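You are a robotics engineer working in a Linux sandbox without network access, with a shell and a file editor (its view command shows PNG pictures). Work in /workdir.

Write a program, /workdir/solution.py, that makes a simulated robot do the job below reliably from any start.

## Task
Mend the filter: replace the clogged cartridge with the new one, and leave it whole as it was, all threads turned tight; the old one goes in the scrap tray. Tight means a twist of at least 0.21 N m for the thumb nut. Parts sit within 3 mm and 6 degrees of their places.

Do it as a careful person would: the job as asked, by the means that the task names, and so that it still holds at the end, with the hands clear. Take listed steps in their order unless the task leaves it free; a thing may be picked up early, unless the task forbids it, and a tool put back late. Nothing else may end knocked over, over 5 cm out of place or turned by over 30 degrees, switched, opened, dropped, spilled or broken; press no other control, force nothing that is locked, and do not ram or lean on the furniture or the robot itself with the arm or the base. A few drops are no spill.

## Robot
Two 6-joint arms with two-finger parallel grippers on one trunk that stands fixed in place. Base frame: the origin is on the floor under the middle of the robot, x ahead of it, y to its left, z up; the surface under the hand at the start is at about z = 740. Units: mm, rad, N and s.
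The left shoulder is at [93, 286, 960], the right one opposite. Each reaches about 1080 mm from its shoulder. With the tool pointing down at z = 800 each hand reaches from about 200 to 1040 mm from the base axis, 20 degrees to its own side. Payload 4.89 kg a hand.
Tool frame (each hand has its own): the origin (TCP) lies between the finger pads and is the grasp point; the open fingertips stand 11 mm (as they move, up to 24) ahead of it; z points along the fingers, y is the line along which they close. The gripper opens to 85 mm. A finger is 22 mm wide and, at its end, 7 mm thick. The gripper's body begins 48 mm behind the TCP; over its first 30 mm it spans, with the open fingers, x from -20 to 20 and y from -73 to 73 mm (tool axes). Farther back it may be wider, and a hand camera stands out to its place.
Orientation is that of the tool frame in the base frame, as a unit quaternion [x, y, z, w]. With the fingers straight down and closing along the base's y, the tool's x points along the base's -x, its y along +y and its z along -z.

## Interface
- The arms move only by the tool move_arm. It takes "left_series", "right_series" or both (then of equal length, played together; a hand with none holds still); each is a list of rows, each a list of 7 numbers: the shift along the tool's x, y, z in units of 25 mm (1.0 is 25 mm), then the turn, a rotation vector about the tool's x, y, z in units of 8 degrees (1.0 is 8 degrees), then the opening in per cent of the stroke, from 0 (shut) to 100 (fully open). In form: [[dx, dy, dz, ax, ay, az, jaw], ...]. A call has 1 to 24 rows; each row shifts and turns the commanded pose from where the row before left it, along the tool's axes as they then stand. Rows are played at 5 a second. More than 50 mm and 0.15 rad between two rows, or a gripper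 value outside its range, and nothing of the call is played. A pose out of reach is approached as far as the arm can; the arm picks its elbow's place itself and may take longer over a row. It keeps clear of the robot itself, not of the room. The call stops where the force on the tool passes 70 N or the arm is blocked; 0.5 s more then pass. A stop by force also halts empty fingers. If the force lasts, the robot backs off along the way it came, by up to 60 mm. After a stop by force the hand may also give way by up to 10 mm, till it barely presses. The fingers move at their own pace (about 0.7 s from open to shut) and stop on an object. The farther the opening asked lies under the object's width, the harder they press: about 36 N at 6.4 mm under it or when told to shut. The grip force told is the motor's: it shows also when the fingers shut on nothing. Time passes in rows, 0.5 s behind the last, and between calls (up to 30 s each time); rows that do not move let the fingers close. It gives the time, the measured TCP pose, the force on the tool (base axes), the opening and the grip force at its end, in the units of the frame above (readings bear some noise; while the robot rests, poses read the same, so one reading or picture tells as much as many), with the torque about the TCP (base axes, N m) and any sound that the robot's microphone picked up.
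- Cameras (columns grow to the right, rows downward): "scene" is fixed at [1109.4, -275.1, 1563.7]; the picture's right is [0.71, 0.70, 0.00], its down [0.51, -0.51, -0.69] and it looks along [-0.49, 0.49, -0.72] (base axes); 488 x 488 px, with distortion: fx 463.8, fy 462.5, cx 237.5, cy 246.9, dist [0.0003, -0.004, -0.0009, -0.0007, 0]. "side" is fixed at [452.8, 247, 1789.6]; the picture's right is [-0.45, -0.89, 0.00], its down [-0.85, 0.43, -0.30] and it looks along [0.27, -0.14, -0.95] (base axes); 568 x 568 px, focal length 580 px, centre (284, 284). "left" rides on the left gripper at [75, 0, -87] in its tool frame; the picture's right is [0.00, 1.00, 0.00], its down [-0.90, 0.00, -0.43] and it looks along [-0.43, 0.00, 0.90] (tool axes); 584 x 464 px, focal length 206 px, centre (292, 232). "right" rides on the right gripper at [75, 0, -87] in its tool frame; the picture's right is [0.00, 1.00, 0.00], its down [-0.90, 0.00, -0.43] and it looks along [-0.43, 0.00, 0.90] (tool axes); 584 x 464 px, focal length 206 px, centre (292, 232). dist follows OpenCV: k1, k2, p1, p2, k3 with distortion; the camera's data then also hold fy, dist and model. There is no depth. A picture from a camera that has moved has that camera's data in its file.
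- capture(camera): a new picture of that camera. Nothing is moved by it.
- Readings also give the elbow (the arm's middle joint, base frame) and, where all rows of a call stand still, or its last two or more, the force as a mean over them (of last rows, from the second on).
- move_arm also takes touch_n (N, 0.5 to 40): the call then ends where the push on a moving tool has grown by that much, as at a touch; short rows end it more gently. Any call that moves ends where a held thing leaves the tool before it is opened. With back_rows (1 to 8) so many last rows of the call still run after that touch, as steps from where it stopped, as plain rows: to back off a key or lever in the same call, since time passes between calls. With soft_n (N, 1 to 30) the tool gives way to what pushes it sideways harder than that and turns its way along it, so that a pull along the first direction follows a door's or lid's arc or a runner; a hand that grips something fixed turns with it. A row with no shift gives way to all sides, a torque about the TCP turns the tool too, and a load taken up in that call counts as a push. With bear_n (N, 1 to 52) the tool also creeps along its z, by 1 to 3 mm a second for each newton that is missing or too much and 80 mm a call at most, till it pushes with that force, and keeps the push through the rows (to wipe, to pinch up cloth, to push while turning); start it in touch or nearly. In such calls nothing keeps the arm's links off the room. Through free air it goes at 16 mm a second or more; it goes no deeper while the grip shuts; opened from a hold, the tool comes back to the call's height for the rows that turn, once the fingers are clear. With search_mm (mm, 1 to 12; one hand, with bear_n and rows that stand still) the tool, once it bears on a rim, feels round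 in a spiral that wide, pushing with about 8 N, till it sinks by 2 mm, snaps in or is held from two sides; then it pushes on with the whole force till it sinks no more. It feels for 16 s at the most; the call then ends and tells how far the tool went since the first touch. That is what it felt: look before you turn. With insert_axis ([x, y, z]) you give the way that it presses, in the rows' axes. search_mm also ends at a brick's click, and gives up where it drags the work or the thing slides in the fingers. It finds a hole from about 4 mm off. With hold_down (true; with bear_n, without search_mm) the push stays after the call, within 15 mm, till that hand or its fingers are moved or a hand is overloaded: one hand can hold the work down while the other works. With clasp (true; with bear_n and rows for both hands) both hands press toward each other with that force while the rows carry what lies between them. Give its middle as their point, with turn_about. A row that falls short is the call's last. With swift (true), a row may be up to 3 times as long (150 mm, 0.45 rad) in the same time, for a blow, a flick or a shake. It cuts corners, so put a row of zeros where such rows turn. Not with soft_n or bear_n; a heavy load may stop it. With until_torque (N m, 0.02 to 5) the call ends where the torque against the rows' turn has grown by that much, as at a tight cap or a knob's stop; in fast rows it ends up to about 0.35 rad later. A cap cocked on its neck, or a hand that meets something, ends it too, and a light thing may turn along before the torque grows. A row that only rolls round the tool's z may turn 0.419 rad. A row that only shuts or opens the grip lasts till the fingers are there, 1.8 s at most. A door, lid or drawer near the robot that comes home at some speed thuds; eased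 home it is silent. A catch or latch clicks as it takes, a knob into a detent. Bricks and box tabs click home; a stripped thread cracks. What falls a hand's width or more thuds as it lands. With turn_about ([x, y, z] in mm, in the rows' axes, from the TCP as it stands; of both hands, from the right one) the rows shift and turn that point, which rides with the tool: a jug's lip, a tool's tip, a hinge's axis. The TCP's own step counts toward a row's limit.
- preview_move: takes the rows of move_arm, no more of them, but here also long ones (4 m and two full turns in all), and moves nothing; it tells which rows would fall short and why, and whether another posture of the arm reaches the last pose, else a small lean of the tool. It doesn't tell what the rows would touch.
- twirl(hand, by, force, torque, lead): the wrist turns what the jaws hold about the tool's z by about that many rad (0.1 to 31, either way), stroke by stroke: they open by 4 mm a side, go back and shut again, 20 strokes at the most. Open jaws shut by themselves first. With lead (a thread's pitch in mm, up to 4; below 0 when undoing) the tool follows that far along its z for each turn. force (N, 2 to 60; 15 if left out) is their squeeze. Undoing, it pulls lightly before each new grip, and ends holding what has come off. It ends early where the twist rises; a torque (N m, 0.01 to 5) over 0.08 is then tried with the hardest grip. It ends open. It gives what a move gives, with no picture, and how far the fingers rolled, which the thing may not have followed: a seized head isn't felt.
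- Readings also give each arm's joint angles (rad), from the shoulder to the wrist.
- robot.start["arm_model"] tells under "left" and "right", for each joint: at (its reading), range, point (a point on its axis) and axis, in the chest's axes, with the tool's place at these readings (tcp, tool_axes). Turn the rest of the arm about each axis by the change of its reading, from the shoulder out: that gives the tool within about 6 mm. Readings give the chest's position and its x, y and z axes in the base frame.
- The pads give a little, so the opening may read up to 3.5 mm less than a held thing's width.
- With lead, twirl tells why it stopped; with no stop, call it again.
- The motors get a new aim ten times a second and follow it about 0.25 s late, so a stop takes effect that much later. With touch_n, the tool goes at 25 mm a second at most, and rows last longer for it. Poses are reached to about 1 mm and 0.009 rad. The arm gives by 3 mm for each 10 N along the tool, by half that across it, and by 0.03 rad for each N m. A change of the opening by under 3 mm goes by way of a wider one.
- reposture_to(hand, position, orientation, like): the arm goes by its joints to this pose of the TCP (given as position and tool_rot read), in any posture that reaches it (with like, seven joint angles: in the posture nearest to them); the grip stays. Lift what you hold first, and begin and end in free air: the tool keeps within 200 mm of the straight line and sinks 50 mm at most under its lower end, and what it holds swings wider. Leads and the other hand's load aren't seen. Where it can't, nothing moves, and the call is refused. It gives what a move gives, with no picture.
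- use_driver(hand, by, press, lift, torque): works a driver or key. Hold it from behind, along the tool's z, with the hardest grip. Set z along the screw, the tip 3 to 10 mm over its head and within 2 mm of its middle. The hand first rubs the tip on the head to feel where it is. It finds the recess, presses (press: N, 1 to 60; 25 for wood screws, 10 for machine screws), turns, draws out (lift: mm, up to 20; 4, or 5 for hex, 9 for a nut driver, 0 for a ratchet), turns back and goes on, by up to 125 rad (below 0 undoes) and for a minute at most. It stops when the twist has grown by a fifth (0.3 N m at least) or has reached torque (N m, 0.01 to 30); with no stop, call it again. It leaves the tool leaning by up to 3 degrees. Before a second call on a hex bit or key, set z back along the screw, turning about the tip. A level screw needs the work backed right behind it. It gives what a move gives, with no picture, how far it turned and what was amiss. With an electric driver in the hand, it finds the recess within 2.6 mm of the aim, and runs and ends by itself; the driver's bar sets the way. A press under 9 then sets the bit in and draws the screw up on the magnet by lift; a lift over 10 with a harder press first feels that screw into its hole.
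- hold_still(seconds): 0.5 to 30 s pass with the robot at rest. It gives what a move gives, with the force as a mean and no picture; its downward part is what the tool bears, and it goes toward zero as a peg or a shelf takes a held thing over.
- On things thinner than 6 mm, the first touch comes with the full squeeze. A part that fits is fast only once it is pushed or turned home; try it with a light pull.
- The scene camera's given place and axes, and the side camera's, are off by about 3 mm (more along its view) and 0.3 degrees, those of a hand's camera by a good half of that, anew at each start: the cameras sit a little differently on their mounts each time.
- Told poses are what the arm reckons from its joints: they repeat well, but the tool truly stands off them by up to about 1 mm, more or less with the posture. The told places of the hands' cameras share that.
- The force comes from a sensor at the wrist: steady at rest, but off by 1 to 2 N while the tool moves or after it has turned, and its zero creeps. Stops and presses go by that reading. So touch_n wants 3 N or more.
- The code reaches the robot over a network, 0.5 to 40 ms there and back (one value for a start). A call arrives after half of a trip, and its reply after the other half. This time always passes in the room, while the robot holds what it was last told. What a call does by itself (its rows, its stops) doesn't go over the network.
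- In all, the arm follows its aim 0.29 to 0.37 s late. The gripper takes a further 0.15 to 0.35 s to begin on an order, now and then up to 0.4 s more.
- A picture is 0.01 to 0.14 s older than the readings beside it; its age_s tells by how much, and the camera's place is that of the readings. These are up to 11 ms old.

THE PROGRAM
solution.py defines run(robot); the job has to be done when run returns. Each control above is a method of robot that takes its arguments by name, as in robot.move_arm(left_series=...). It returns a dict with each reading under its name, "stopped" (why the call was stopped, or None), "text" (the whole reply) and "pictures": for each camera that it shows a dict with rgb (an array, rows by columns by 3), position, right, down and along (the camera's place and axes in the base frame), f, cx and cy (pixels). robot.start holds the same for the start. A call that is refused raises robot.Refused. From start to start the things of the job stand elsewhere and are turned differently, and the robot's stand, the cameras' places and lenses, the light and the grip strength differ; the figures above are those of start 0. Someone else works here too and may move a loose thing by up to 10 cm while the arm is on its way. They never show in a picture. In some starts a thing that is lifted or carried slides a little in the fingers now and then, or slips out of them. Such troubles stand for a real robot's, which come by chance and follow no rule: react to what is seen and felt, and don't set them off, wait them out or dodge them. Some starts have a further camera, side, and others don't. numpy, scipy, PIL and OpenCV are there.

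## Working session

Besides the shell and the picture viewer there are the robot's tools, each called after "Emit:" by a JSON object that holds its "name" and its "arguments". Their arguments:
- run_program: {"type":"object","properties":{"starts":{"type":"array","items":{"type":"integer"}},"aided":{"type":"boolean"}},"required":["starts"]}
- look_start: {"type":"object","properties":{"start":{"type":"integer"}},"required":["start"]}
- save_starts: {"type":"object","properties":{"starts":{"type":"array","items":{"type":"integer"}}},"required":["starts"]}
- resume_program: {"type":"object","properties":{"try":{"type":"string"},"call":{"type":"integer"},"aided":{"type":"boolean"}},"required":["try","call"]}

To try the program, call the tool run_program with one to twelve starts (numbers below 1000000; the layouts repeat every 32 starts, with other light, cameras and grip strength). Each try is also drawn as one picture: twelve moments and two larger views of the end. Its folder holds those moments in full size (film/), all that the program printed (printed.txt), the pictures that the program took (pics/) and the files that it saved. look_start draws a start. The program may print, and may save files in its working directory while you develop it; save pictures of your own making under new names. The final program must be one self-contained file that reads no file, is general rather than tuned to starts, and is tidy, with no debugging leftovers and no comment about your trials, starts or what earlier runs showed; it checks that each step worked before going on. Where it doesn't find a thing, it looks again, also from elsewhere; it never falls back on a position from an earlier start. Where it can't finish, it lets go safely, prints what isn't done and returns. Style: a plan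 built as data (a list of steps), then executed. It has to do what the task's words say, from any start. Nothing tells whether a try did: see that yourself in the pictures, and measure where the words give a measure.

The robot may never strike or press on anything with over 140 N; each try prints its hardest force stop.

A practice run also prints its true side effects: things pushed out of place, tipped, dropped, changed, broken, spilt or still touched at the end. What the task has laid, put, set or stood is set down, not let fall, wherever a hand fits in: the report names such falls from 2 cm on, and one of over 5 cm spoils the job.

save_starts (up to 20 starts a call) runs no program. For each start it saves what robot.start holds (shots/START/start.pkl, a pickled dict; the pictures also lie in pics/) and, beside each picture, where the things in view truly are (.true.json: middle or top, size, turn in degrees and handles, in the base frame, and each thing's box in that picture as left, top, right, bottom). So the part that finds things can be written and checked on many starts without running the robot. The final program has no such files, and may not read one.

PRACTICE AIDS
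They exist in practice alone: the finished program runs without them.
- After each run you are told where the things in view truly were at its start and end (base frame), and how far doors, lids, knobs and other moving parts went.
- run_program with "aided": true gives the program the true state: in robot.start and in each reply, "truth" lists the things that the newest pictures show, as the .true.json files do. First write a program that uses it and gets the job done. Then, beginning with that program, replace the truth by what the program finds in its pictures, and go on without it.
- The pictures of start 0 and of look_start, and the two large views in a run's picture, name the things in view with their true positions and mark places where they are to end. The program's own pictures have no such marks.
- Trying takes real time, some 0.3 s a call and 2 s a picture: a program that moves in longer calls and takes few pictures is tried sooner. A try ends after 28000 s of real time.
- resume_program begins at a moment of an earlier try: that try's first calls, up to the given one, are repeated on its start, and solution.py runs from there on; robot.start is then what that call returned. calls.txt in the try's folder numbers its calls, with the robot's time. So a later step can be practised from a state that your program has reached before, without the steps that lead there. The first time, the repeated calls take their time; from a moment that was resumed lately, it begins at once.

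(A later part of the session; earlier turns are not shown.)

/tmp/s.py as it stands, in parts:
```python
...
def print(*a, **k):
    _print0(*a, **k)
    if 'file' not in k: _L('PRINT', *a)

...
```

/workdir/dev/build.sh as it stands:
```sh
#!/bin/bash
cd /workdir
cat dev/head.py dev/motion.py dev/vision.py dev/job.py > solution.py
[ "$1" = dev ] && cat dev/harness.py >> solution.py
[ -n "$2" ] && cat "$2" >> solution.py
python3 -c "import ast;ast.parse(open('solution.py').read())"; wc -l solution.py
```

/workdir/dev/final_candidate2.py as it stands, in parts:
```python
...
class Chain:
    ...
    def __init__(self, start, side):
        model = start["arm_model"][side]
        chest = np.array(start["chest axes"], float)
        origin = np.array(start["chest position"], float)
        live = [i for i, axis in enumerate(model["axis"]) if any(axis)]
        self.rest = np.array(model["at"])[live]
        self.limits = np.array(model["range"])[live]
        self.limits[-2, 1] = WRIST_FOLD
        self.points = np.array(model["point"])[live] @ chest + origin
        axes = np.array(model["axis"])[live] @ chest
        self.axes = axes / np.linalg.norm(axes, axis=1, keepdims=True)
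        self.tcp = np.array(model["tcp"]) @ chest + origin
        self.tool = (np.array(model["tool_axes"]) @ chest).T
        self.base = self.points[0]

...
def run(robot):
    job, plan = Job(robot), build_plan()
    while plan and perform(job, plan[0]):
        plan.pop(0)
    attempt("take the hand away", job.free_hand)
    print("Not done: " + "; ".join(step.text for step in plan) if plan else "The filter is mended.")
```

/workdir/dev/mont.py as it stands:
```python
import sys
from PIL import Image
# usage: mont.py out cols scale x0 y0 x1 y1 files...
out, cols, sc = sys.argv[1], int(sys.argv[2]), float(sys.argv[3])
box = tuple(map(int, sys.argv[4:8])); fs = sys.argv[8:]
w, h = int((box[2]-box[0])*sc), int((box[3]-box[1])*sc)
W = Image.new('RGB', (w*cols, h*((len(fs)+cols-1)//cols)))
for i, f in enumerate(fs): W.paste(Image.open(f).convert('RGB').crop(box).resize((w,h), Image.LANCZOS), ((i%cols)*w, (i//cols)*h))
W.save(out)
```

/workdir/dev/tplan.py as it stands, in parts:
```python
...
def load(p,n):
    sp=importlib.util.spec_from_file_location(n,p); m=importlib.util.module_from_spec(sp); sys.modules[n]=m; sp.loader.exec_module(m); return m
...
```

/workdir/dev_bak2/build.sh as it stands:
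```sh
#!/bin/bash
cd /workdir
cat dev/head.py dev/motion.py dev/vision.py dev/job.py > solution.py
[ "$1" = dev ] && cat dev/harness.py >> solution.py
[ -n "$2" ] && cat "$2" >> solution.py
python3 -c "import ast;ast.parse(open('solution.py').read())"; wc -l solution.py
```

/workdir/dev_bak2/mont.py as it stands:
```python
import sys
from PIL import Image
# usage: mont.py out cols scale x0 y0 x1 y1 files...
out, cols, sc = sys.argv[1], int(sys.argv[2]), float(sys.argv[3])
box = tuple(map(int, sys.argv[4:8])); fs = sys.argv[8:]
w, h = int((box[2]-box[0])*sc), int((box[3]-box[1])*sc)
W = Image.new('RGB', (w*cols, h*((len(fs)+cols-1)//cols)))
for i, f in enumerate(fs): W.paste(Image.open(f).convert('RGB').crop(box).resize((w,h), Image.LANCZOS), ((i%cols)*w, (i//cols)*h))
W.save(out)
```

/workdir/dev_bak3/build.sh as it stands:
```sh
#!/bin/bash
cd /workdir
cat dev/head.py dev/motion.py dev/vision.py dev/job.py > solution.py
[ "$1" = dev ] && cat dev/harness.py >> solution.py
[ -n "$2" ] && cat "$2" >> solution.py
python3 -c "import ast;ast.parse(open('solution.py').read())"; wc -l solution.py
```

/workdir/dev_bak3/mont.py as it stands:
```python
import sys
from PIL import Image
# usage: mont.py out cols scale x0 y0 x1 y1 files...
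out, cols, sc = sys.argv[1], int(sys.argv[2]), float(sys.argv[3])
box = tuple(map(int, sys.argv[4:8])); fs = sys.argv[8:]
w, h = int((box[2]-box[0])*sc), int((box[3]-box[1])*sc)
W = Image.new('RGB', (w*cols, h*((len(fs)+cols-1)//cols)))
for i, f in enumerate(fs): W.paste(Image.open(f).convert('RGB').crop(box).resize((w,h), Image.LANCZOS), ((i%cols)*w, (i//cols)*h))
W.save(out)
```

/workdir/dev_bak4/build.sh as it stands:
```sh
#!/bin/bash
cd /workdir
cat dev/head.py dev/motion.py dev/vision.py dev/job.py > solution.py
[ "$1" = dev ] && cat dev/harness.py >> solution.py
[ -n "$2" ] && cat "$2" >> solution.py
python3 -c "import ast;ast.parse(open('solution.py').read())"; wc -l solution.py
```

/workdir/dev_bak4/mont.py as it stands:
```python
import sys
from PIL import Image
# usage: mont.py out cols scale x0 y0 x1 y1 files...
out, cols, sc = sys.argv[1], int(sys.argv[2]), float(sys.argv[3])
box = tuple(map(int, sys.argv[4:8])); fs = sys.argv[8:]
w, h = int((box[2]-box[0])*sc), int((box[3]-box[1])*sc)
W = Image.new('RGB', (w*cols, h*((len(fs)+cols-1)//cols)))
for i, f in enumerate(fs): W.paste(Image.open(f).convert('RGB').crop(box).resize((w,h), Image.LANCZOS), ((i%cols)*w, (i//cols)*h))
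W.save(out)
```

Emit:
{"name": "run_program", "arguments": {"starts": [24,56,88,89,95,60,61,62], "aided": true}}

```text
start 24: the program ran to its end; ended at 1095 s after 459 calls; force stops 0; side effects: none; picture: runs/034_start24/film.png
truly, at the start (base frame, mm): new cartridge middle [1000.0, -81.0, 775.0], turned -19.0 degrees; press plate middle [860.0, 100.0, 850.0], turned -90.0 degrees; filter bowl middle [860.0, 100.0, 820.0], turned -90.0 degrees; thumb nut middle [860.0, 100.0, 876.0], turned -90.0 degrees; clogged cartridge middle [860.0, 100.0, 809.0], turned -90.0 degrees; scrap top [815.0, -174.0, 744.0], turned -95.0 degrees; scrap tray middle [815.0, -174.0, 755.0], turned -95.0 degrees
truly, at the end (base frame, mm): new cartridge middle [860.0, 100.0, 809.0], turned -90.0 degrees; press plate middle [859.0, 100.0, 850.0], turned -90.0 degrees; filter bowl middle [861.0, 100.0, 820.0], turned 120.0 degrees; thumb nut middle [860.0, 100.0, 876.0], turned -118.0 degrees; clogged cartridge middle [815.0, -176.0, 779.0], turned -105.0 degrees; scrap top [815.0, -174.0, 744.0], turned -95.0 degrees
put the new cartridge on the filter: the new cartridge isn't where it was
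put the new cartridge on the filter: the new cartridge slipped out of the fingers
put the new cartridge on the filter: the new cartridge isn't where it was
put the new cartridge on the filter: the new cartridge has slid too far in the fingers
put the filter bowl on the filter: the filter bowl slipped out of the fingers
The filter is mended.

start 56: the program ran to its end; ended at 865 s after 325 calls; force stops 0; side effects: none; picture: runs/034_start56/film.png
truly, at the start (base frame, mm): new cartridge middle [1000.0, -81.0, 775.0], turned -19.0 degrees; press plate middle [860.0, 100.0, 850.0], turned -90.0 degrees; filter bowl middle [860.0, 100.0, 820.0], turned -90.0 degrees; thumb nut middle [860.0, 100.0, 876.0], turned -90.0 degrees; clogged cartridge middle [860.0, 100.0, 809.0], turned -90.0 degrees; scrap top [815.0, -174.0, 744.0], turned -95.0 degrees
truly, at the end (base frame, mm): new cartridge middle [860.0, 100.0, 809.0], turned -20.0 degrees; press plate middle [859.0, 100.0, 850.0], turned -90.0 degrees; filter bowl middle [860.0, 100.0, 820.0], turned -90.0 degrees; thumb nut middle [860.0, 100.0, 876.0], turned -119.0 degrees; clogged cartridge middle [818.0, -176.0, 779.0], turned -105.0 degrees; scrap top [815.0, -174.0, 744.0], turned -95.0 degrees
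put the filter bowl on the filter: the filter bowl slipped out of the fingers
The filter is mended.

start 88: the program ran to its end; ended at 908 s after 345 calls; force stops 0; side effects: none; picture: runs/034_start88/film.png
truly, at the start (base frame, mm): new cartridge middle [1000.0, -81.0, 775.0], turned -19.0 degrees; press plate middle [860.0, 100.0, 850.0], turned -90.0 degrees; filter bowl middle [860.0, 100.0, 820.0], turned -90.0 degrees; thumb nut middle [860.0, 100.0, 876.0], turned -90.0 degrees; clogged cartridge middle [860.0, 100.0, 809.0], turned -90.0 degrees; scrap top [815.0, -174.0, 744.0], turned -95.0 degrees; scrap tray middle [815.0, -174.0, 755.0], turned -95.0 degrees
truly, at the end (base frame, mm): new cartridge middle [860.0, 100.0, 809.0], turned -63.0 degrees; filter bowl middle [859.0, 100.0, 820.0], turned -90.0 degrees; thumb nut middle [860.0, 100.0, 876.0], turned -117.0 degrees; clogged cartridge middle [817.0, -177.0, 779.0], turned -105.0 degrees; scrap top [815.0, -174.0, 744.0], turned -95.0 degrees
put the new cartridge on the filter: the new cartridge isn't where it was
put the thumb nut on the filter: the thumb nut isn't where it was
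The filter is mended.

start 89: the program ran to its end; ended at 1036 s after 406 calls; force stops 0; side effects: none; picture: runs/034_start89/film.png
truly, at the start (base frame, mm): new cartridge middle [897.0, 67.0, 775.0], turned 83.0 degrees; filter bowl middle [860.0, 200.0, 820.0], turned -90.0 degrees; thumb nut middle [860.0, 200.0, 876.0], turned -90.0 degrees; clogged cartridge middle [860.0, 200.0, 809.0], turned -90.0 degrees; scrap top [1019.0, -77.0, 744.0], turned 166.0 degrees
truly, at the end (base frame, mm): new cartridge middle [859.0, 200.0, 809.0], turned 83.0 degrees; filter bowl middle [861.0, 200.0, 820.0], turned -176.0 degrees; thumb nut middle [860.0, 200.0, 876.0], turned -121.0 degrees; clogged cartridge middle [1021.0, -75.0, 779.0], turned -91.0 degrees; scrap top [1019.0, -77.0, 744.0], turned 166.0 degrees
put the filter bowl aside: the filter bowl slipped out of the fingers
put the filter bowl aside: the filter bowl slipped out of the fingers
put the filter bowl aside: the filter bowl slipped out of the fingers
put the press plate aside: the press plate slipped out of the fingers
search; The filter is mended.

start 95: the program ran to its end; ended at 841 s after 310 calls; force stops 0; side effects: none; picture: runs/034_start95/film.png
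truly, at the start (base frame, mm): new cartridge middle [820.0, -70.0, 775.0], turned -75.0 degrees; press plate middle [860.0, 100.0, 850.0], turned -90.0 degrees; filter bowl middle [860.0, 100.0, 820.0], turned -90.0 degrees; thumb nut middle [860.0, 100.0, 876.0], turned -90.0 degrees; clogged cartridge middle [860.0, 100.0, 809.0], turned -90.0 degrees; scrap top [868.0, -240.0, 744.0], turned -111.0 degrees; scrap tray middle [868.0, -240.0, 755.0], turned -111.0 degrees
truly, at the end (base frame, mm): new cartridge middle [860.0, 100.0, 809.0], turned -82.0 degrees; filter bowl middle [860.0, 100.0, 820.0], turned -90.0 degrees; thumb nut middle [860.0, 100.0, 876.0], turned -118.0 degrees; clogged cartridge middle [869.0, -243.0, 779.0], turned -135.0 degrees; scrap top [868.0, -240.0, 744.0], turned -111.0 degrees
put the filter bowl aside: the filter bowl slipped out of the fingers
put the clogged cartridge in the scrap tray: the clogged cartridge slipped out of the fingers
The filter is mended.

start 60: the program ran to its end; ended at 764 s after 265 calls; force stops 0; side effects: none; picture: runs/034_start60/film.png
truly, at the start (base frame, mm): new cartridge middle [877.0, 3.0, 775.0], turned 167.0 degrees; press plate middle [860.0, 150.0, 850.0], turned -90.0 degrees; filter bowl middle [860.0, 150.0, 820.0], turned -90.0 degrees; thumb nut middle [860.0, 150.0, 876.0], turned -90.0 degrees; clogged cartridge middle [860.0, 150.0, 809.0], turned -90.0 degrees; scrap top [900.0, -145.0, 744.0], turned -124.0 degrees
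truly, at the end (base frame, mm): new cartridge middle [860.0, 150.0, 809.0], turned 172.0 degrees; press plate middle [860.0, 150.0, 850.0], turned -90.0 degrees; filter bowl middle [860.0, 149.0, 820.0], turned -90.0 degrees; thumb nut middle [860.0, 150.0, 876.0], turned -119.0 degrees; clogged cartridge middle [902.0, -147.0, 779.0], turned -105.0 degrees; scrap top [900.0, -145.0, 744.0], turned -124.0 degrees
The filter is mended.

start 61: the program ran to its end; ended at 764 s after 253 calls; force stops 0; side effects: none; picture: runs/034_start61/film.png
truly, at the start (base frame, mm): new cartridge middle [904.0, 290.0, 775.0], turned -168.0 degrees; filter bowl middle [810.0, 250.0, 820.0], turned -90.0 degrees; thumb nut middle [810.0, 250.0, 876.0], turned -90.0 degrees; clogged cartridge middle [810.0, 250.0, 809.0], turned -90.0 degrees; scrap top [862.0, -75.0, 744.0], turned -79.0 degrees
truly, at the end (base frame, mm): new cartridge middle [810.0, 250.0, 809.0], turned -174.0 degrees; press plate middle [810.0, 250.0, 850.0], turned -90.0 degrees; filter bowl middle [810.0, 251.0, 820.0], turned -90.0 degrees; thumb nut middle [810.0, 250.0, 876.0], turned -120.0 degrees; clogged cartridge middle [863.0, -74.0, 779.0], turned -90.0 degrees; scrap top [862.0, -75.0, 744.0], turned -79.0 degrees
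The filter is mended.

start 62: the program ran to its end; ended at 779 s after 267 calls; force stops 0; side effects: none; picture: runs/034_start62/film.png
truly, at the start (base frame, mm): new cartridge middle [666.0, -80.0, 775.0], turned -100.0 degrees; press plate middle [760.0, 150.0, 850.0], turned -90.0 degrees; filter bowl middle [760.0, 150.0, 820.0], turned -90.0 degrees; thumb nut middle [760.0, 150.0, 876.0], turned -90.0 degrees; clogged cartridge middle [760.0, 150.0, 809.0], turned -90.0 degrees; scrap top [831.0, -82.0, 744.0], turned 134.0 degrees
truly, at the end (base frame, mm): new cartridge middle [760.0, 151.0, 809.0], turned -100.0 degrees; press plate middle [759.0, 150.0, 850.0], turned -90.0 degrees; filter bowl middle [760.0, 150.0, 820.0], turned -90.0 degrees; thumb nut middle [760.0, 150.0, 876.0], turned -119.0 degrees; clogged cartridge middle [832.0, -81.0, 779.0], turned -90.0 degrees; scrap top [831.0, -82.0, 744.0], turned 134.0 degrees
The filter is mended.
```

```bash
cd /workdir && dev/build.sh && cp solution.py dev/final_candidate2.py; for s in 88 24; do echo == $s; awk '/scrap old/{f=1} f{print} /shift new rod/{if(f&&++n>=1&&0)exit}' runs/034_start$s/log.txt | grep -vE "spot (nut|bowl|plate)" | cut -c1-170 | head -$([ $s = 88 ] && echo 32 || echo 60); done
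```

```text
1323 solution.py
== 88
[ 418.6] scrap old  -> None
[ 422.4]  look v030 l [933.8 -25.7 933.6] [120. -25.] 
[ 422.4]  spot new [1002.4  -81.4  810. ]  -> [1001.1  -80.7  810. ] err [1.1 0.3 0. ] tilt 0
[ 429.9]  change_hands  -> None
[ 435.9]  look v031 r [ 985.4 -107.6  932.9] [-120.  -25.] 
[ 435.9]  spot new [1001.1  -80.7  810. ]  -> [998.1 -81.  810. ] err [-1.9 -0.   0. ] tilt 0
[ 435.9]  choose_grip new [998.1 -81.  810. ] table  -> [ 0. 30.]
[ 449.5]  look v032 r [997.8 -81.1 847.6] [ 0. 30.] 
[ 458.5]  change_hands  -> None
[ 458.5] PRINT put the new cartridge on the filter: the new cartridge isn't where it was
[ 467.1]  look v033 l [930.  -24.9 932.8] [120. -25.] 
[ 467.1]  spot new [998.1 -81.  810. ]  -> [1000.7  -80.5  810. ] err [0.7 0.5 0. ] tilt 0
[ 474.5]  change_hands  -> None
[ 480.2]  look v034 r [ 985.2 -107.2  933.3] [-120.  -25.] 
[ 480.2]  spot new [1000.7  -80.5  810. ]  -> [998.  -80.8 810. ] err [-2.   0.2  0. ] tilt 0
[ 480.2]  choose_grip new [998.  -80.8 810. ] table  -> [45. 30.]
[ 495.7]  look v035 r [998.2 -80.6 847.9] [45. 30.] 
[ 501.2]  look v036 r [998.1 -80.7 806.2] [45. 30.] new w40.3 slide -3.2 err [-1.  -0.8  3.3] tilt 0
[ 506.1]  look v037 r [998.4 -80.7 962.7] [45. 30.] new w40.3 slide -2.8 err [-0.7 -0.8  2.3] tilt 0
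[ 509.7]  look v038 r [ 905.  -114.4  997.4] [45. 30.] new w40.3 slide -3.2 err [-1.1 -0.5  2.5] tilt 0
[ 516.8]  look v039 r [720.3  20.5 963.5] [ 0. 30.] new w40.3 slide -3.0 err [-1.9 -0.5  3.3] tilt 0
[ 526.3]   look v040 r [721.2  20.4 806.2] [ 0. 30.] new w40.3 slide -2.8 err [-1.   0.4  2.7] tilt 0
[ 526.3]  sink [720.4  20.6 810. ]  -> 2.7494291435027662
[ 529.5]  release table  -> None
[ 536.9]  change_hands  -> None
[ 541.1]   look v041 l [796.9  21.  934. ] [0. 0.] 
[ 541.1]   spot new [721.   20.4 812.7]  -> [723.   20.5 810. ] err [1.  0.5 0. ] tilt 0
[ 541.1]   choose_grip new [723.   20.5 810. ] rod  -> [0. 0.]
[ 548.7]   look v042 l [723.3  20.5 848.1] [0. 0.] 
[ 554.2]   look v043 l [723.1  20.5 806. ] [0. 0.] new w40.3 slide 0.2 err [ 1.1  0.5 -0.2] tilt 0
[ 559.4]   look v044 l [722.6  20.6 967.8] [0. 0.] new w40.3 slide -0.2 err [0.6 0.6 0.1] tilt 0
[ 562.8]   look v045 l [860.2 101.4 967.6] [0. 0.] new w40.3 slide 0.5 err [0.2 0.4 0.1] tilt 0
== 24
[ 419.8] scrap old  -> None
[ 423.4]  look v030 l [930.4 -27.5 933.1] [120. -25.] 
[ 423.4]  spot new [997.9 -82.1 810.4]  -> [1000.3  -81.9  810.4] err [ 0.3 -0.9  0.4] tilt 0
[ 430.6]  change_hands  -> None
[ 436.8]  look v031 r [ 907.  -129.6  934.3] [-150.    0.] 
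[ 436.8]  spot new [1000.3  -81.9  810.4]  -> [999.2 -80.7 810.4] err [-0.8  0.3  0.4] tilt 0
[ 436.8]  choose_grip new [999.2 -80.7 810.4] table  -> [ 0. 30.]
[ 451.2]  look v032 r [999.6 -80.8 849. ] [ 0. 30.] 
[ 460.1]  change_hands  -> None
[ 460.1] PRINT put the new cartridge on the filter: the new cartridge isn't where it was
[ 468.6]  look v033 l [930.2 -26.8 934.7] [120. -25.] 
[ 468.6]  spot new [999.2 -80.7 810.4]  -> [1000.   -82.1  810.4] err [-0.  -1.1  0.4] tilt 0
[ 476.1]  change_hands  -> None
[ 482.1]  look v034 r [ 906.3 -128.7  933.5] [-150.    0.] 
[ 482.1]  spot new [1000.   -82.1  810.4]  -> [999.3 -80.3 810.4] err [-0.7  0.7  0.4] tilt 0
[ 482.1]  choose_grip new [999.3 -80.3 810.4] table  -> [45. 30.]
[ 498.4]  look v035 r [999.5 -80.2 848.7] [45. 30.] 
[ 503.8]  look v036 r [999.6 -80.3 806.9] [45. 30.] new w40.9 slide -2.0 err [ 0.4 -0.4  2.4] tilt 0
[ 506.5]  stopped: stopped in row 11 (right hand): the held thing left the tool; the commanded pose is now the measured one [999.8 -80.6 891.7]
[ 515.1]  change_hands  -> None
[ 515.1] PRINT put the new cartridge on the filter: the new cartridge slipped out of the fingers
[ 517.6]  find_on_rod new  -> None
[ 523.5]  look v037 l [931.5 -27.3 936.5] [120. -25.] 
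[ 523.5]  spot new [999.8 -80.6 740.4]  -> [1010.8  -85.7  810.4] err [-0.2 -0.7  0.4] tilt 0
[ 527.4]  look v038 l [936.3 -35.5 934.6] [135. -25.] 
[ 527.4]  spot new [1010.8  -85.7  810.4]  -> [1010.9  -85.8  810.4] err [-0.1 -0.8  0.4] tilt 0
[ 535.2]  change_hands  -> None
[ 541.1]  look v039 r [ 989.6 -107.1  933.7] [-135.  -25.] 
[ 541.1]  spot new [1010.9  -85.8  810.4]  -> [1010.1  -85.3  810.4] err [-0.9 -0.3  0.4] tilt 0
[ 541.1]  choose_grip new [1010.1  -85.3  810.4] table  -> [15. 30.]
[ 555.6]  look v040 r [1010.2  -85.1  848.2] [15. 30.] 
[ 564.4]  change_hands  -> None
[ 564.4] PRINT put the new cartridge on the filter: the new cartridge isn't where it was
[ 573.3]  look v041 l [935.7 -37.2 936.9] [135. -25.] 
[ 573.3]  spot new [1010.1  -85.3  810.4]  -> [1010.9  -85.2  810.4] err [-0.1 -0.2  0.4] tilt 0
[ 581.0]  change_hands  -> None
[ 587.0]  look v042 r [ 989.6 -106.5  934.1] [-135.  -25.] 
[ 587.0]  spot new [1010.9  -85.2  810.4]  -> [1010.1  -85.   810.4] err [-0.9  0.   0.4] tilt 0
[ 587.0]  choose_grip new [1010.1  -85.   810.4] table  -> [60. 40.]
[ 603.7]  look v043 r [1010.3  -84.9  849.2] [60. 40.] 
[ 609.1]  look v044 r [1010.1  -85.   806.7] [60. 40.] new w41.5 slide -2.0 err [0.2 0.1 2.4] tilt 0
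[ 614.0]  look v045 r [1010.2  -84.8  965.2] [60. 40.] new w41.2 slide -1.0 err [0.3 0.3 0.9] tilt 1
[ 616.8]  look v046 r [ 914.6 -118.3  999.7] [60. 40.] new w41.2 slide -1.5 err [-0.3 -0.2  1.9] tilt 1
[ 622.7]  look v047 r [729.7   0.3 966. ] [ 0. 40.] new w40.9 slide -1.0 err [0.8 0.3 1.7] tilt 2
[ 632.0]   look v048 r [730.4   0.2 807.6] [ 0. 40.] new w40.9 slide -2.8 err [0.5 0.2 3.1] tilt 2
[ 632.0]  sink [729.9  -0.1 810.4]  -> 3.650724585272883
[ 635.1]  release table  -> None
[ 642.5]  change_hands  -> None
[ 647.0]   look v049 l [805.2  -1.1 933.4] [0. 0.] 
[ 647.0]   spot new [730.5   0.2 814.1]  -> [730.7  -0.5 810.4] err [-0.3 -0.5  0.4] tilt 0
[ 647.0]   choose_grip new [730.7  -0.5 810.4] rod  -> [0. 0.]
[ 654.4]   look v050 l [731.3  -0.7 848.5] [0. 0.] 
[ 659.9]   look v051 l [731.1  -0.3 806.9] [0. 0.] new w41.2 slide 0.0 err [-0.2 -0.3  0.4] tilt 0
[ 665.0]   look v052 l [730.2  -0.1 967.8] [0. 0.] new w40.3 slide 18.8 err [-0.1 -0.1 -0.4] tilt 0
[ 667.1]   look v053 l [730.3  -0.2 986.9] [0. 0.] new w40.3 slide 19.0 err [-0.  -0.2  0.4] tilt 0
[ 676.8]    look v054 l [730.5  -0.4 825.6] [-0.  0.] new w40.3 slide 18.5 err [ 0.2 -0.4  0.6] tilt 0
[ 676.8]   sink [730.8  -0.3 810.4]  -> 0.20000000000004547
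[ 679.7]   release table  -> None
[ 679.7] PRINT put the new cartridge on the filter: the new cartridge has slid too far in the fingers
[ 689.0]  look v055 l [804.2   0.1 932.4] [0. 0.] 
```

Emit:
{"name": "run_program", "arguments": {"starts": [5001,5005,5008,5012,5016,5017,5023,5024,5027,5030]}}

```text
start 5001: the program ran to its end; ended at 736 s after 252 calls; force stops 0; side effects: none; picture: runs/035_start5001/film.png
truly, at the start (base frame, mm): new cartridge middle [808.0, 223.0, 775.0], turned 59.0 degrees; press plate middle [910.0, 200.0, 850.0], turned -90.0 degrees; filter bowl middle [910.0, 200.0, 820.0], turned -90.0 degrees; thumb nut middle [910.0, 200.0, 876.0], turned -90.0 degrees; clogged cartridge middle [910.0, 200.0, 809.0], turned -90.0 degrees; scrap top [774.0, -78.0, 744.0], turned -52.0 degrees; scrap tray middle [774.0, -78.0, 755.0], turned -52.0 degrees
truly, at the end (base frame, mm): new cartridge middle [909.0, 200.0, 809.0], turned 59.0 degrees; press plate middle [909.0, 200.0, 850.0], turned -90.0 degrees; filter bowl middle [910.0, 200.0, 820.0], turned -90.0 degrees; thumb nut middle [910.0, 200.0, 876.0], turned -119.0 degrees; clogged cartridge middle [778.0, -78.0, 779.0], turned -90.0 degrees; scrap top [774.0, -78.0, 744.0], turned -52.0 degrees
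The filter is mended.

start 5005: the program ran to its end; ended at 752 s after 259 calls; force stops 0; side effects: none; picture: runs/035_start5005/film.png
truly, at the start (base frame, mm): new cartridge middle [870.0, 190.0, 775.0], turned 60.0 degrees; filter bowl middle [760.0, 150.0, 820.0], turned -90.0 degrees; thumb nut middle [760.0, 150.0, 876.0], turned -90.0 degrees; clogged cartridge middle [760.0, 150.0, 809.0], turned -90.0 degrees; scrap top [685.0, -71.0, 744.0], turned 90.0 degrees
truly, at the end (base frame, mm): new cartridge middle [760.0, 150.0, 809.0], turned 60.0 degrees; press plate middle [760.0, 150.0, 850.0], turned -90.0 degrees; filter bowl middle [761.0, 150.0, 820.0], turned -90.0 degrees; thumb nut middle [760.0, 150.0, 876.0], turned -116.0 degrees; clogged cartridge middle [685.0, -71.0, 779.0], turned -90.0 degrees; scrap top [685.0, -71.0, 744.0], turned 90.0 degrees
The filter is mended.

start 5008: the program ran to its end; ended at 758 s after 255 calls; force stops 0; side effects: none; picture: runs/035_start5008/film.png
truly, at the start (base frame, mm): new cartridge middle [969.0, 37.0, 775.0], turned -98.0 degrees; press plate middle [860.0, 100.0, 850.0], turned -90.0 degrees; filter bowl middle [860.0, 100.0, 820.0], turned -90.0 degrees; thumb nut middle [860.0, 100.0, 876.0], turned -90.0 degrees; clogged cartridge middle [860.0, 100.0, 809.0], turned -90.0 degrees; scrap top [887.0, -94.0, 744.0], turned -52.0 degrees
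truly, at the end (base frame, mm): new cartridge middle [859.0, 100.0, 809.0], turned -98.0 degrees; press plate middle [859.0, 100.0, 850.0], turned -90.0 degrees; filter bowl middle [860.0, 100.0, 820.0], turned -90.0 degrees; thumb nut middle [860.0, 100.0, 876.0], turned -118.0 degrees; clogged cartridge middle [891.0, -95.0, 779.0], turned -90.0 degrees; scrap top [887.0, -94.0, 744.0], turned -52.0 degrees
The filter is mended.

start 5012: the program ran to its end; ended at 749 s after 265 calls; force stops 0; side effects: none; picture: runs/035_start5012/film.png
truly, at the start (base frame, mm): new cartridge middle [690.0, 114.0, 775.0], turned -84.0 degrees; press plate middle [610.0, 100.0, 850.0], turned -90.0 degrees; filter bowl middle [610.0, 100.0, 820.0], turned -90.0 degrees; thumb nut middle [610.0, 100.0, 876.0], turned -90.0 degrees; clogged cartridge middle [610.0, 100.0, 809.0], turned -90.0 degrees; scrap top [477.0, -174.0, 744.0], turned -46.0 degrees; scrap tray middle [477.0, -174.0, 755.0], turned -46.0 degrees
truly, at the end (base frame, mm): new cartridge middle [610.0, 100.0, 809.0], turned -69.0 degrees; press plate middle [609.0, 100.0, 850.0], turned -90.0 degrees; filter bowl middle [610.0, 100.0, 820.0], turned -90.0 degrees; thumb nut middle [610.0, 100.0, 876.0], turned -119.0 degrees; clogged cartridge middle [478.0, -174.0, 779.0], turned -90.0 degrees; scrap top [477.0, -174.0, 744.0], turned -46.0 degrees
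The filter is mended.

start 5016: the program ran to its end; ended at 892 s after 336 calls; force stops 0; side effects: none; picture: runs/035_start5016/film.png
truly, at the start (base frame, mm): new cartridge middle [1000.0, -81.0, 775.0], turned -19.0 degrees; press plate middle [860.0, 100.0, 850.0], turned -90.0 degrees; filter bowl middle [860.0, 100.0, 820.0], turned -90.0 degrees; thumb nut middle [860.0, 100.0, 876.0], turned -90.0 degrees; clogged cartridge middle [860.0, 100.0, 809.0], turned -90.0 degrees; scrap top [815.0, -174.0, 744.0], turned -95.0 degrees
truly, at the end (base frame, mm): new cartridge middle [860.0, 100.0, 809.0], turned -64.0 degrees; press plate middle [860.0, 100.0, 850.0], turned -90.0 degrees; filter bowl middle [861.0, 100.0, 820.0], turned -90.0 degrees; thumb nut middle [860.0, 100.0, 876.0], turned -119.0 degrees; clogged cartridge middle [816.0, -176.0, 779.0], turned -105.0 degrees; scrap top [815.0, -174.0, 744.0], turned -95.0 degrees
put the new cartridge on the filter: the new cartridge isn't where it was
The filter is mended.

start 5017: the program ran to its end; ended at 905 s after 349 calls; force stops 0; side effects: none; picture: runs/035_start5017/film.png
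truly, at the start (base frame, mm): new cartridge middle [897.0, 68.0, 775.0], turned 83.0 degrees; press plate middle [860.0, 200.0, 850.0], turned -90.0 degrees; filter bowl middle [860.0, 200.0, 820.0], turned -90.0 degrees; thumb nut middle [860.0, 200.0, 876.0], turned -90.0 degrees; clogged cartridge middle [860.0, 200.0, 809.0], turned -90.0 degrees; scrap top [1019.0, -77.0, 744.0], turned 166.0 degrees
truly, at the end (base frame, mm): new cartridge middle [859.0, 200.0, 809.0], turned 83.0 degrees; filter bowl middle [859.0, 200.0, 820.0], turned -90.0 degrees; thumb nut middle [860.0, 200.0, 876.0], turned -134.0 degrees; clogged cartridge middle [1025.0, -79.0, 779.0], turned -90.0 degrees; scrap top [1019.0, -77.0, 744.0], turned 166.0 degrees
put the thumb nut aside: the thumb nut slipped out of the fingers
put the press plate on the filter: the press plate isn't where it was
The filter is mended.

start 5023: the program ran to its end; ended at 797 s after 269 calls; force stops 0; side effects: none; picture: runs/035_start5023/film.png
truly, at the start (base frame, mm): new cartridge middle [820.0, -70.0, 775.0], turned -75.0 degrees; press plate middle [860.0, 100.0, 850.0], turned -90.0 degrees; filter bowl middle [860.0, 100.0, 820.0], turned -90.0 degrees; thumb nut middle [860.0, 100.0, 876.0], turned -90.0 degrees; clogged cartridge middle [860.0, 100.0, 809.0], turned -90.0 degrees; scrap top [868.0, -240.0, 744.0], turned -111.0 degrees
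truly, at the end (base frame, mm): new cartridge middle [860.0, 100.0, 809.0], turned -75.0 degrees; press plate middle [860.0, 100.0, 850.0], turned -90.0 degrees; filter bowl middle [861.0, 100.0, 820.0], turned -90.0 degrees; thumb nut middle [860.0, 100.0, 876.0], turned -118.0 degrees; clogged cartridge middle [870.0, -242.0, 779.0], turned -135.0 degrees; scrap top [868.0, -240.0, 744.0], turned -111.0 degrees
The filter is mended.

start 5024: the program ran to its end; ended at 749 s after 270 calls; force stops 0; side effects: none; picture: runs/035_start5024/film.png
truly, at the start (base frame, mm): new cartridge middle [730.0, 32.0, 775.0], turned 153.0 degrees; filter bowl middle [810.0, 200.0, 820.0], turned -90.0 degrees; thumb nut middle [810.0, 200.0, 876.0], turned -90.0 degrees; clogged cartridge middle [810.0, 200.0, 809.0], turned -90.0 degrees; scrap top [621.0, 23.0, 744.0], turned -89.0 degrees
truly, at the end (base frame, mm): new cartridge middle [811.0, 200.0, 809.0], turned 152.0 degrees; filter bowl middle [810.0, 200.0, 820.0], turned -90.0 degrees; thumb nut middle [810.0, 200.0, 876.0], turned -118.0 degrees; clogged cartridge middle [621.0, 21.0, 779.0], turned -90.0 degrees; scrap top [621.0, 23.0, 744.0], turned -89.0 degrees
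The filter is mended.

start 5027: the program ran to its end; ended at 758 s after 259 calls; force stops 0; side effects: none; picture: runs/035_start5027/film.png
truly, at the start (base frame, mm): new cartridge middle [644.0, 321.0, 775.0], turned 54.0 degrees; press plate middle [760.0, 250.0, 850.0], turned -90.0 degrees; filter bowl middle [760.0, 250.0, 820.0], turned -90.0 degrees; thumb nut middle [760.0, 250.0, 876.0], turned -90.0 degrees; clogged cartridge middle [760.0, 250.0, 809.0], turned -90.0 degrees; scrap top [737.0, -19.0, 744.0], turned -145.0 degrees; scrap tray middle [737.0, -19.0, 755.0], turned -145.0 degrees
truly, at the end (base frame, mm): new cartridge middle [760.0, 250.0, 809.0], turned 55.0 degrees; press plate middle [760.0, 250.0, 850.0], turned -90.0 degrees; filter bowl middle [760.0, 250.0, 820.0], turned -90.0 degrees; thumb nut middle [760.0, 250.0, 876.0], turned -119.0 degrees; clogged cartridge middle [736.0, -20.0, 779.0], turned -90.0 degrees; scrap top [737.0, -19.0, 744.0], turned -145.0 degrees
The filter is mended.

start 5030: the program ran to its end; ended at 776 s after 263 calls; force stops 0; side effects: none; picture: runs/035_start5030/film.png
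truly, at the start (base frame, mm): new cartridge middle [901.0, 121.0, 775.0], turned 173.0 degrees; press plate middle [810.0, 200.0, 850.0], turned -90.0 degrees; filter bowl middle [810.0, 200.0, 820.0], turned -90.0 degrees; thumb nut middle [810.0, 200.0, 876.0], turned -90.0 degrees; clogged cartridge middle [810.0, 200.0, 809.0], turned -90.0 degrees; scrap top [743.0, -30.0, 744.0], turned -61.0 degrees; scrap tray middle [743.0, -30.0, 755.0], turned -61.0 degrees
truly, at the end (base frame, mm): new cartridge middle [809.0, 200.0, 809.0], turned 174.0 degrees; filter bowl middle [810.0, 200.0, 820.0], turned -90.0 degrees; thumb nut middle [810.0, 200.0, 876.0], turned -135.0 degrees; clogged cartridge middle [744.0, -32.0, 779.0], turned -90.0 degrees; scrap top [743.0, -30.0, 744.0], turned -61.0 degrees
The filter is mended.
```

```bash
cd /workdir && cmp solution.py dev/final_candidate2.py && cmp solution.py runs/035_start5001/solution.py && echo "solution.py is the tested build"
python3 dev/mont.py pics/ends.png 5 0.8 120 600 520 1000 runs/035_start*/film.png
python3 - <<'E'
import json,glob,subprocess
out=[]
for s,rod in ((5017,(860,200)),(5024,(810,200)),(5030,(810,200))):
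    fs=sorted(glob.glob(f'runs/035_start{s}/pics/*_left.json'))
    c=[f for f in fs if (lambda p: abs(p[2]-1072)<8 and abs(p[0]+75-rod[0])<10 and abs(p[1]-rod[1])<10)(json.load(open(f))['position'])]
    out.append(c[-1].replace('.json','.png'))
print(out)
subprocess.run(['python3','dev/mont.py','pics/plates2.png','3','1.3','160','80','430','330']+out)
E
grep -nE "open\(|truth|import os|pickle|start [0-9]|trial|TODO" solution.py; grep -n "print(" solution.py; awk 'length>125' solution.py | wc -l
```

```text
solution.py is the tested build
['runs/035_start5017/pics/330_left.png', 'runs/035_start5024/pics/243_left.png', 'runs/035_start5030/pics/239_left.png']
569:        print(f"{text}: {trouble}")
1323:    print("Not done: " + "; ".join(step.text for step in plan) if plan else "The filter is mended.")
0
```

View /workdir/pics/ends.png

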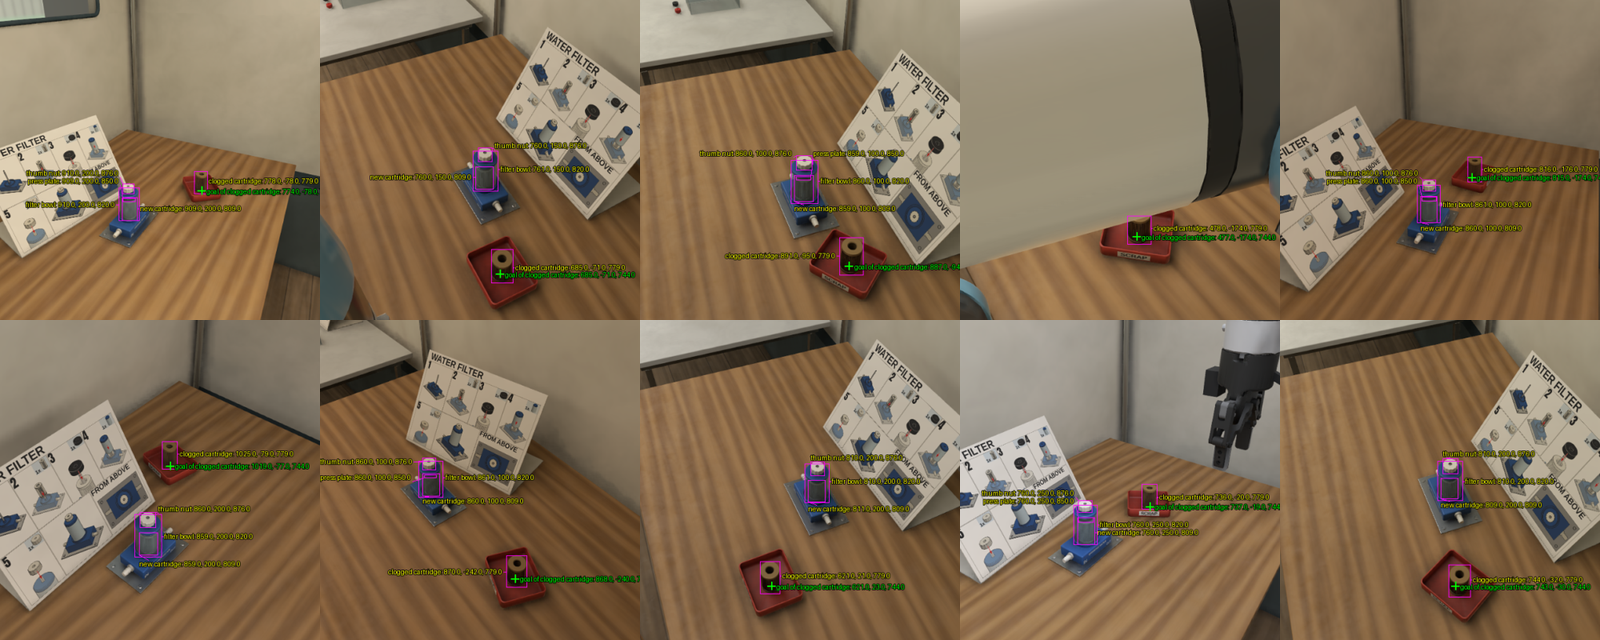

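View /workdir/pics/plates2.png

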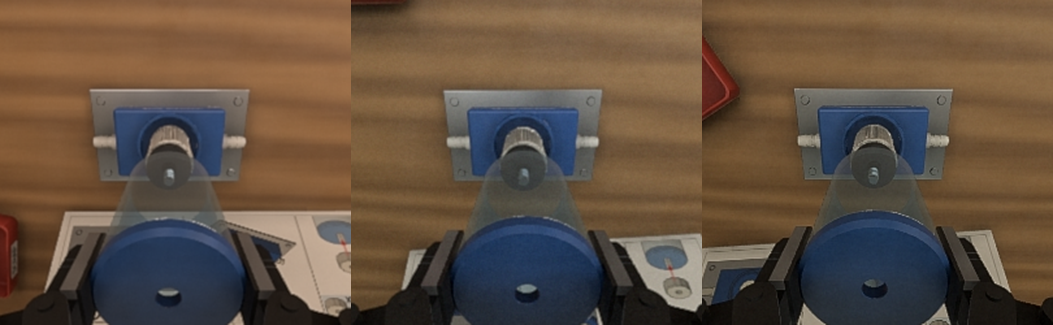

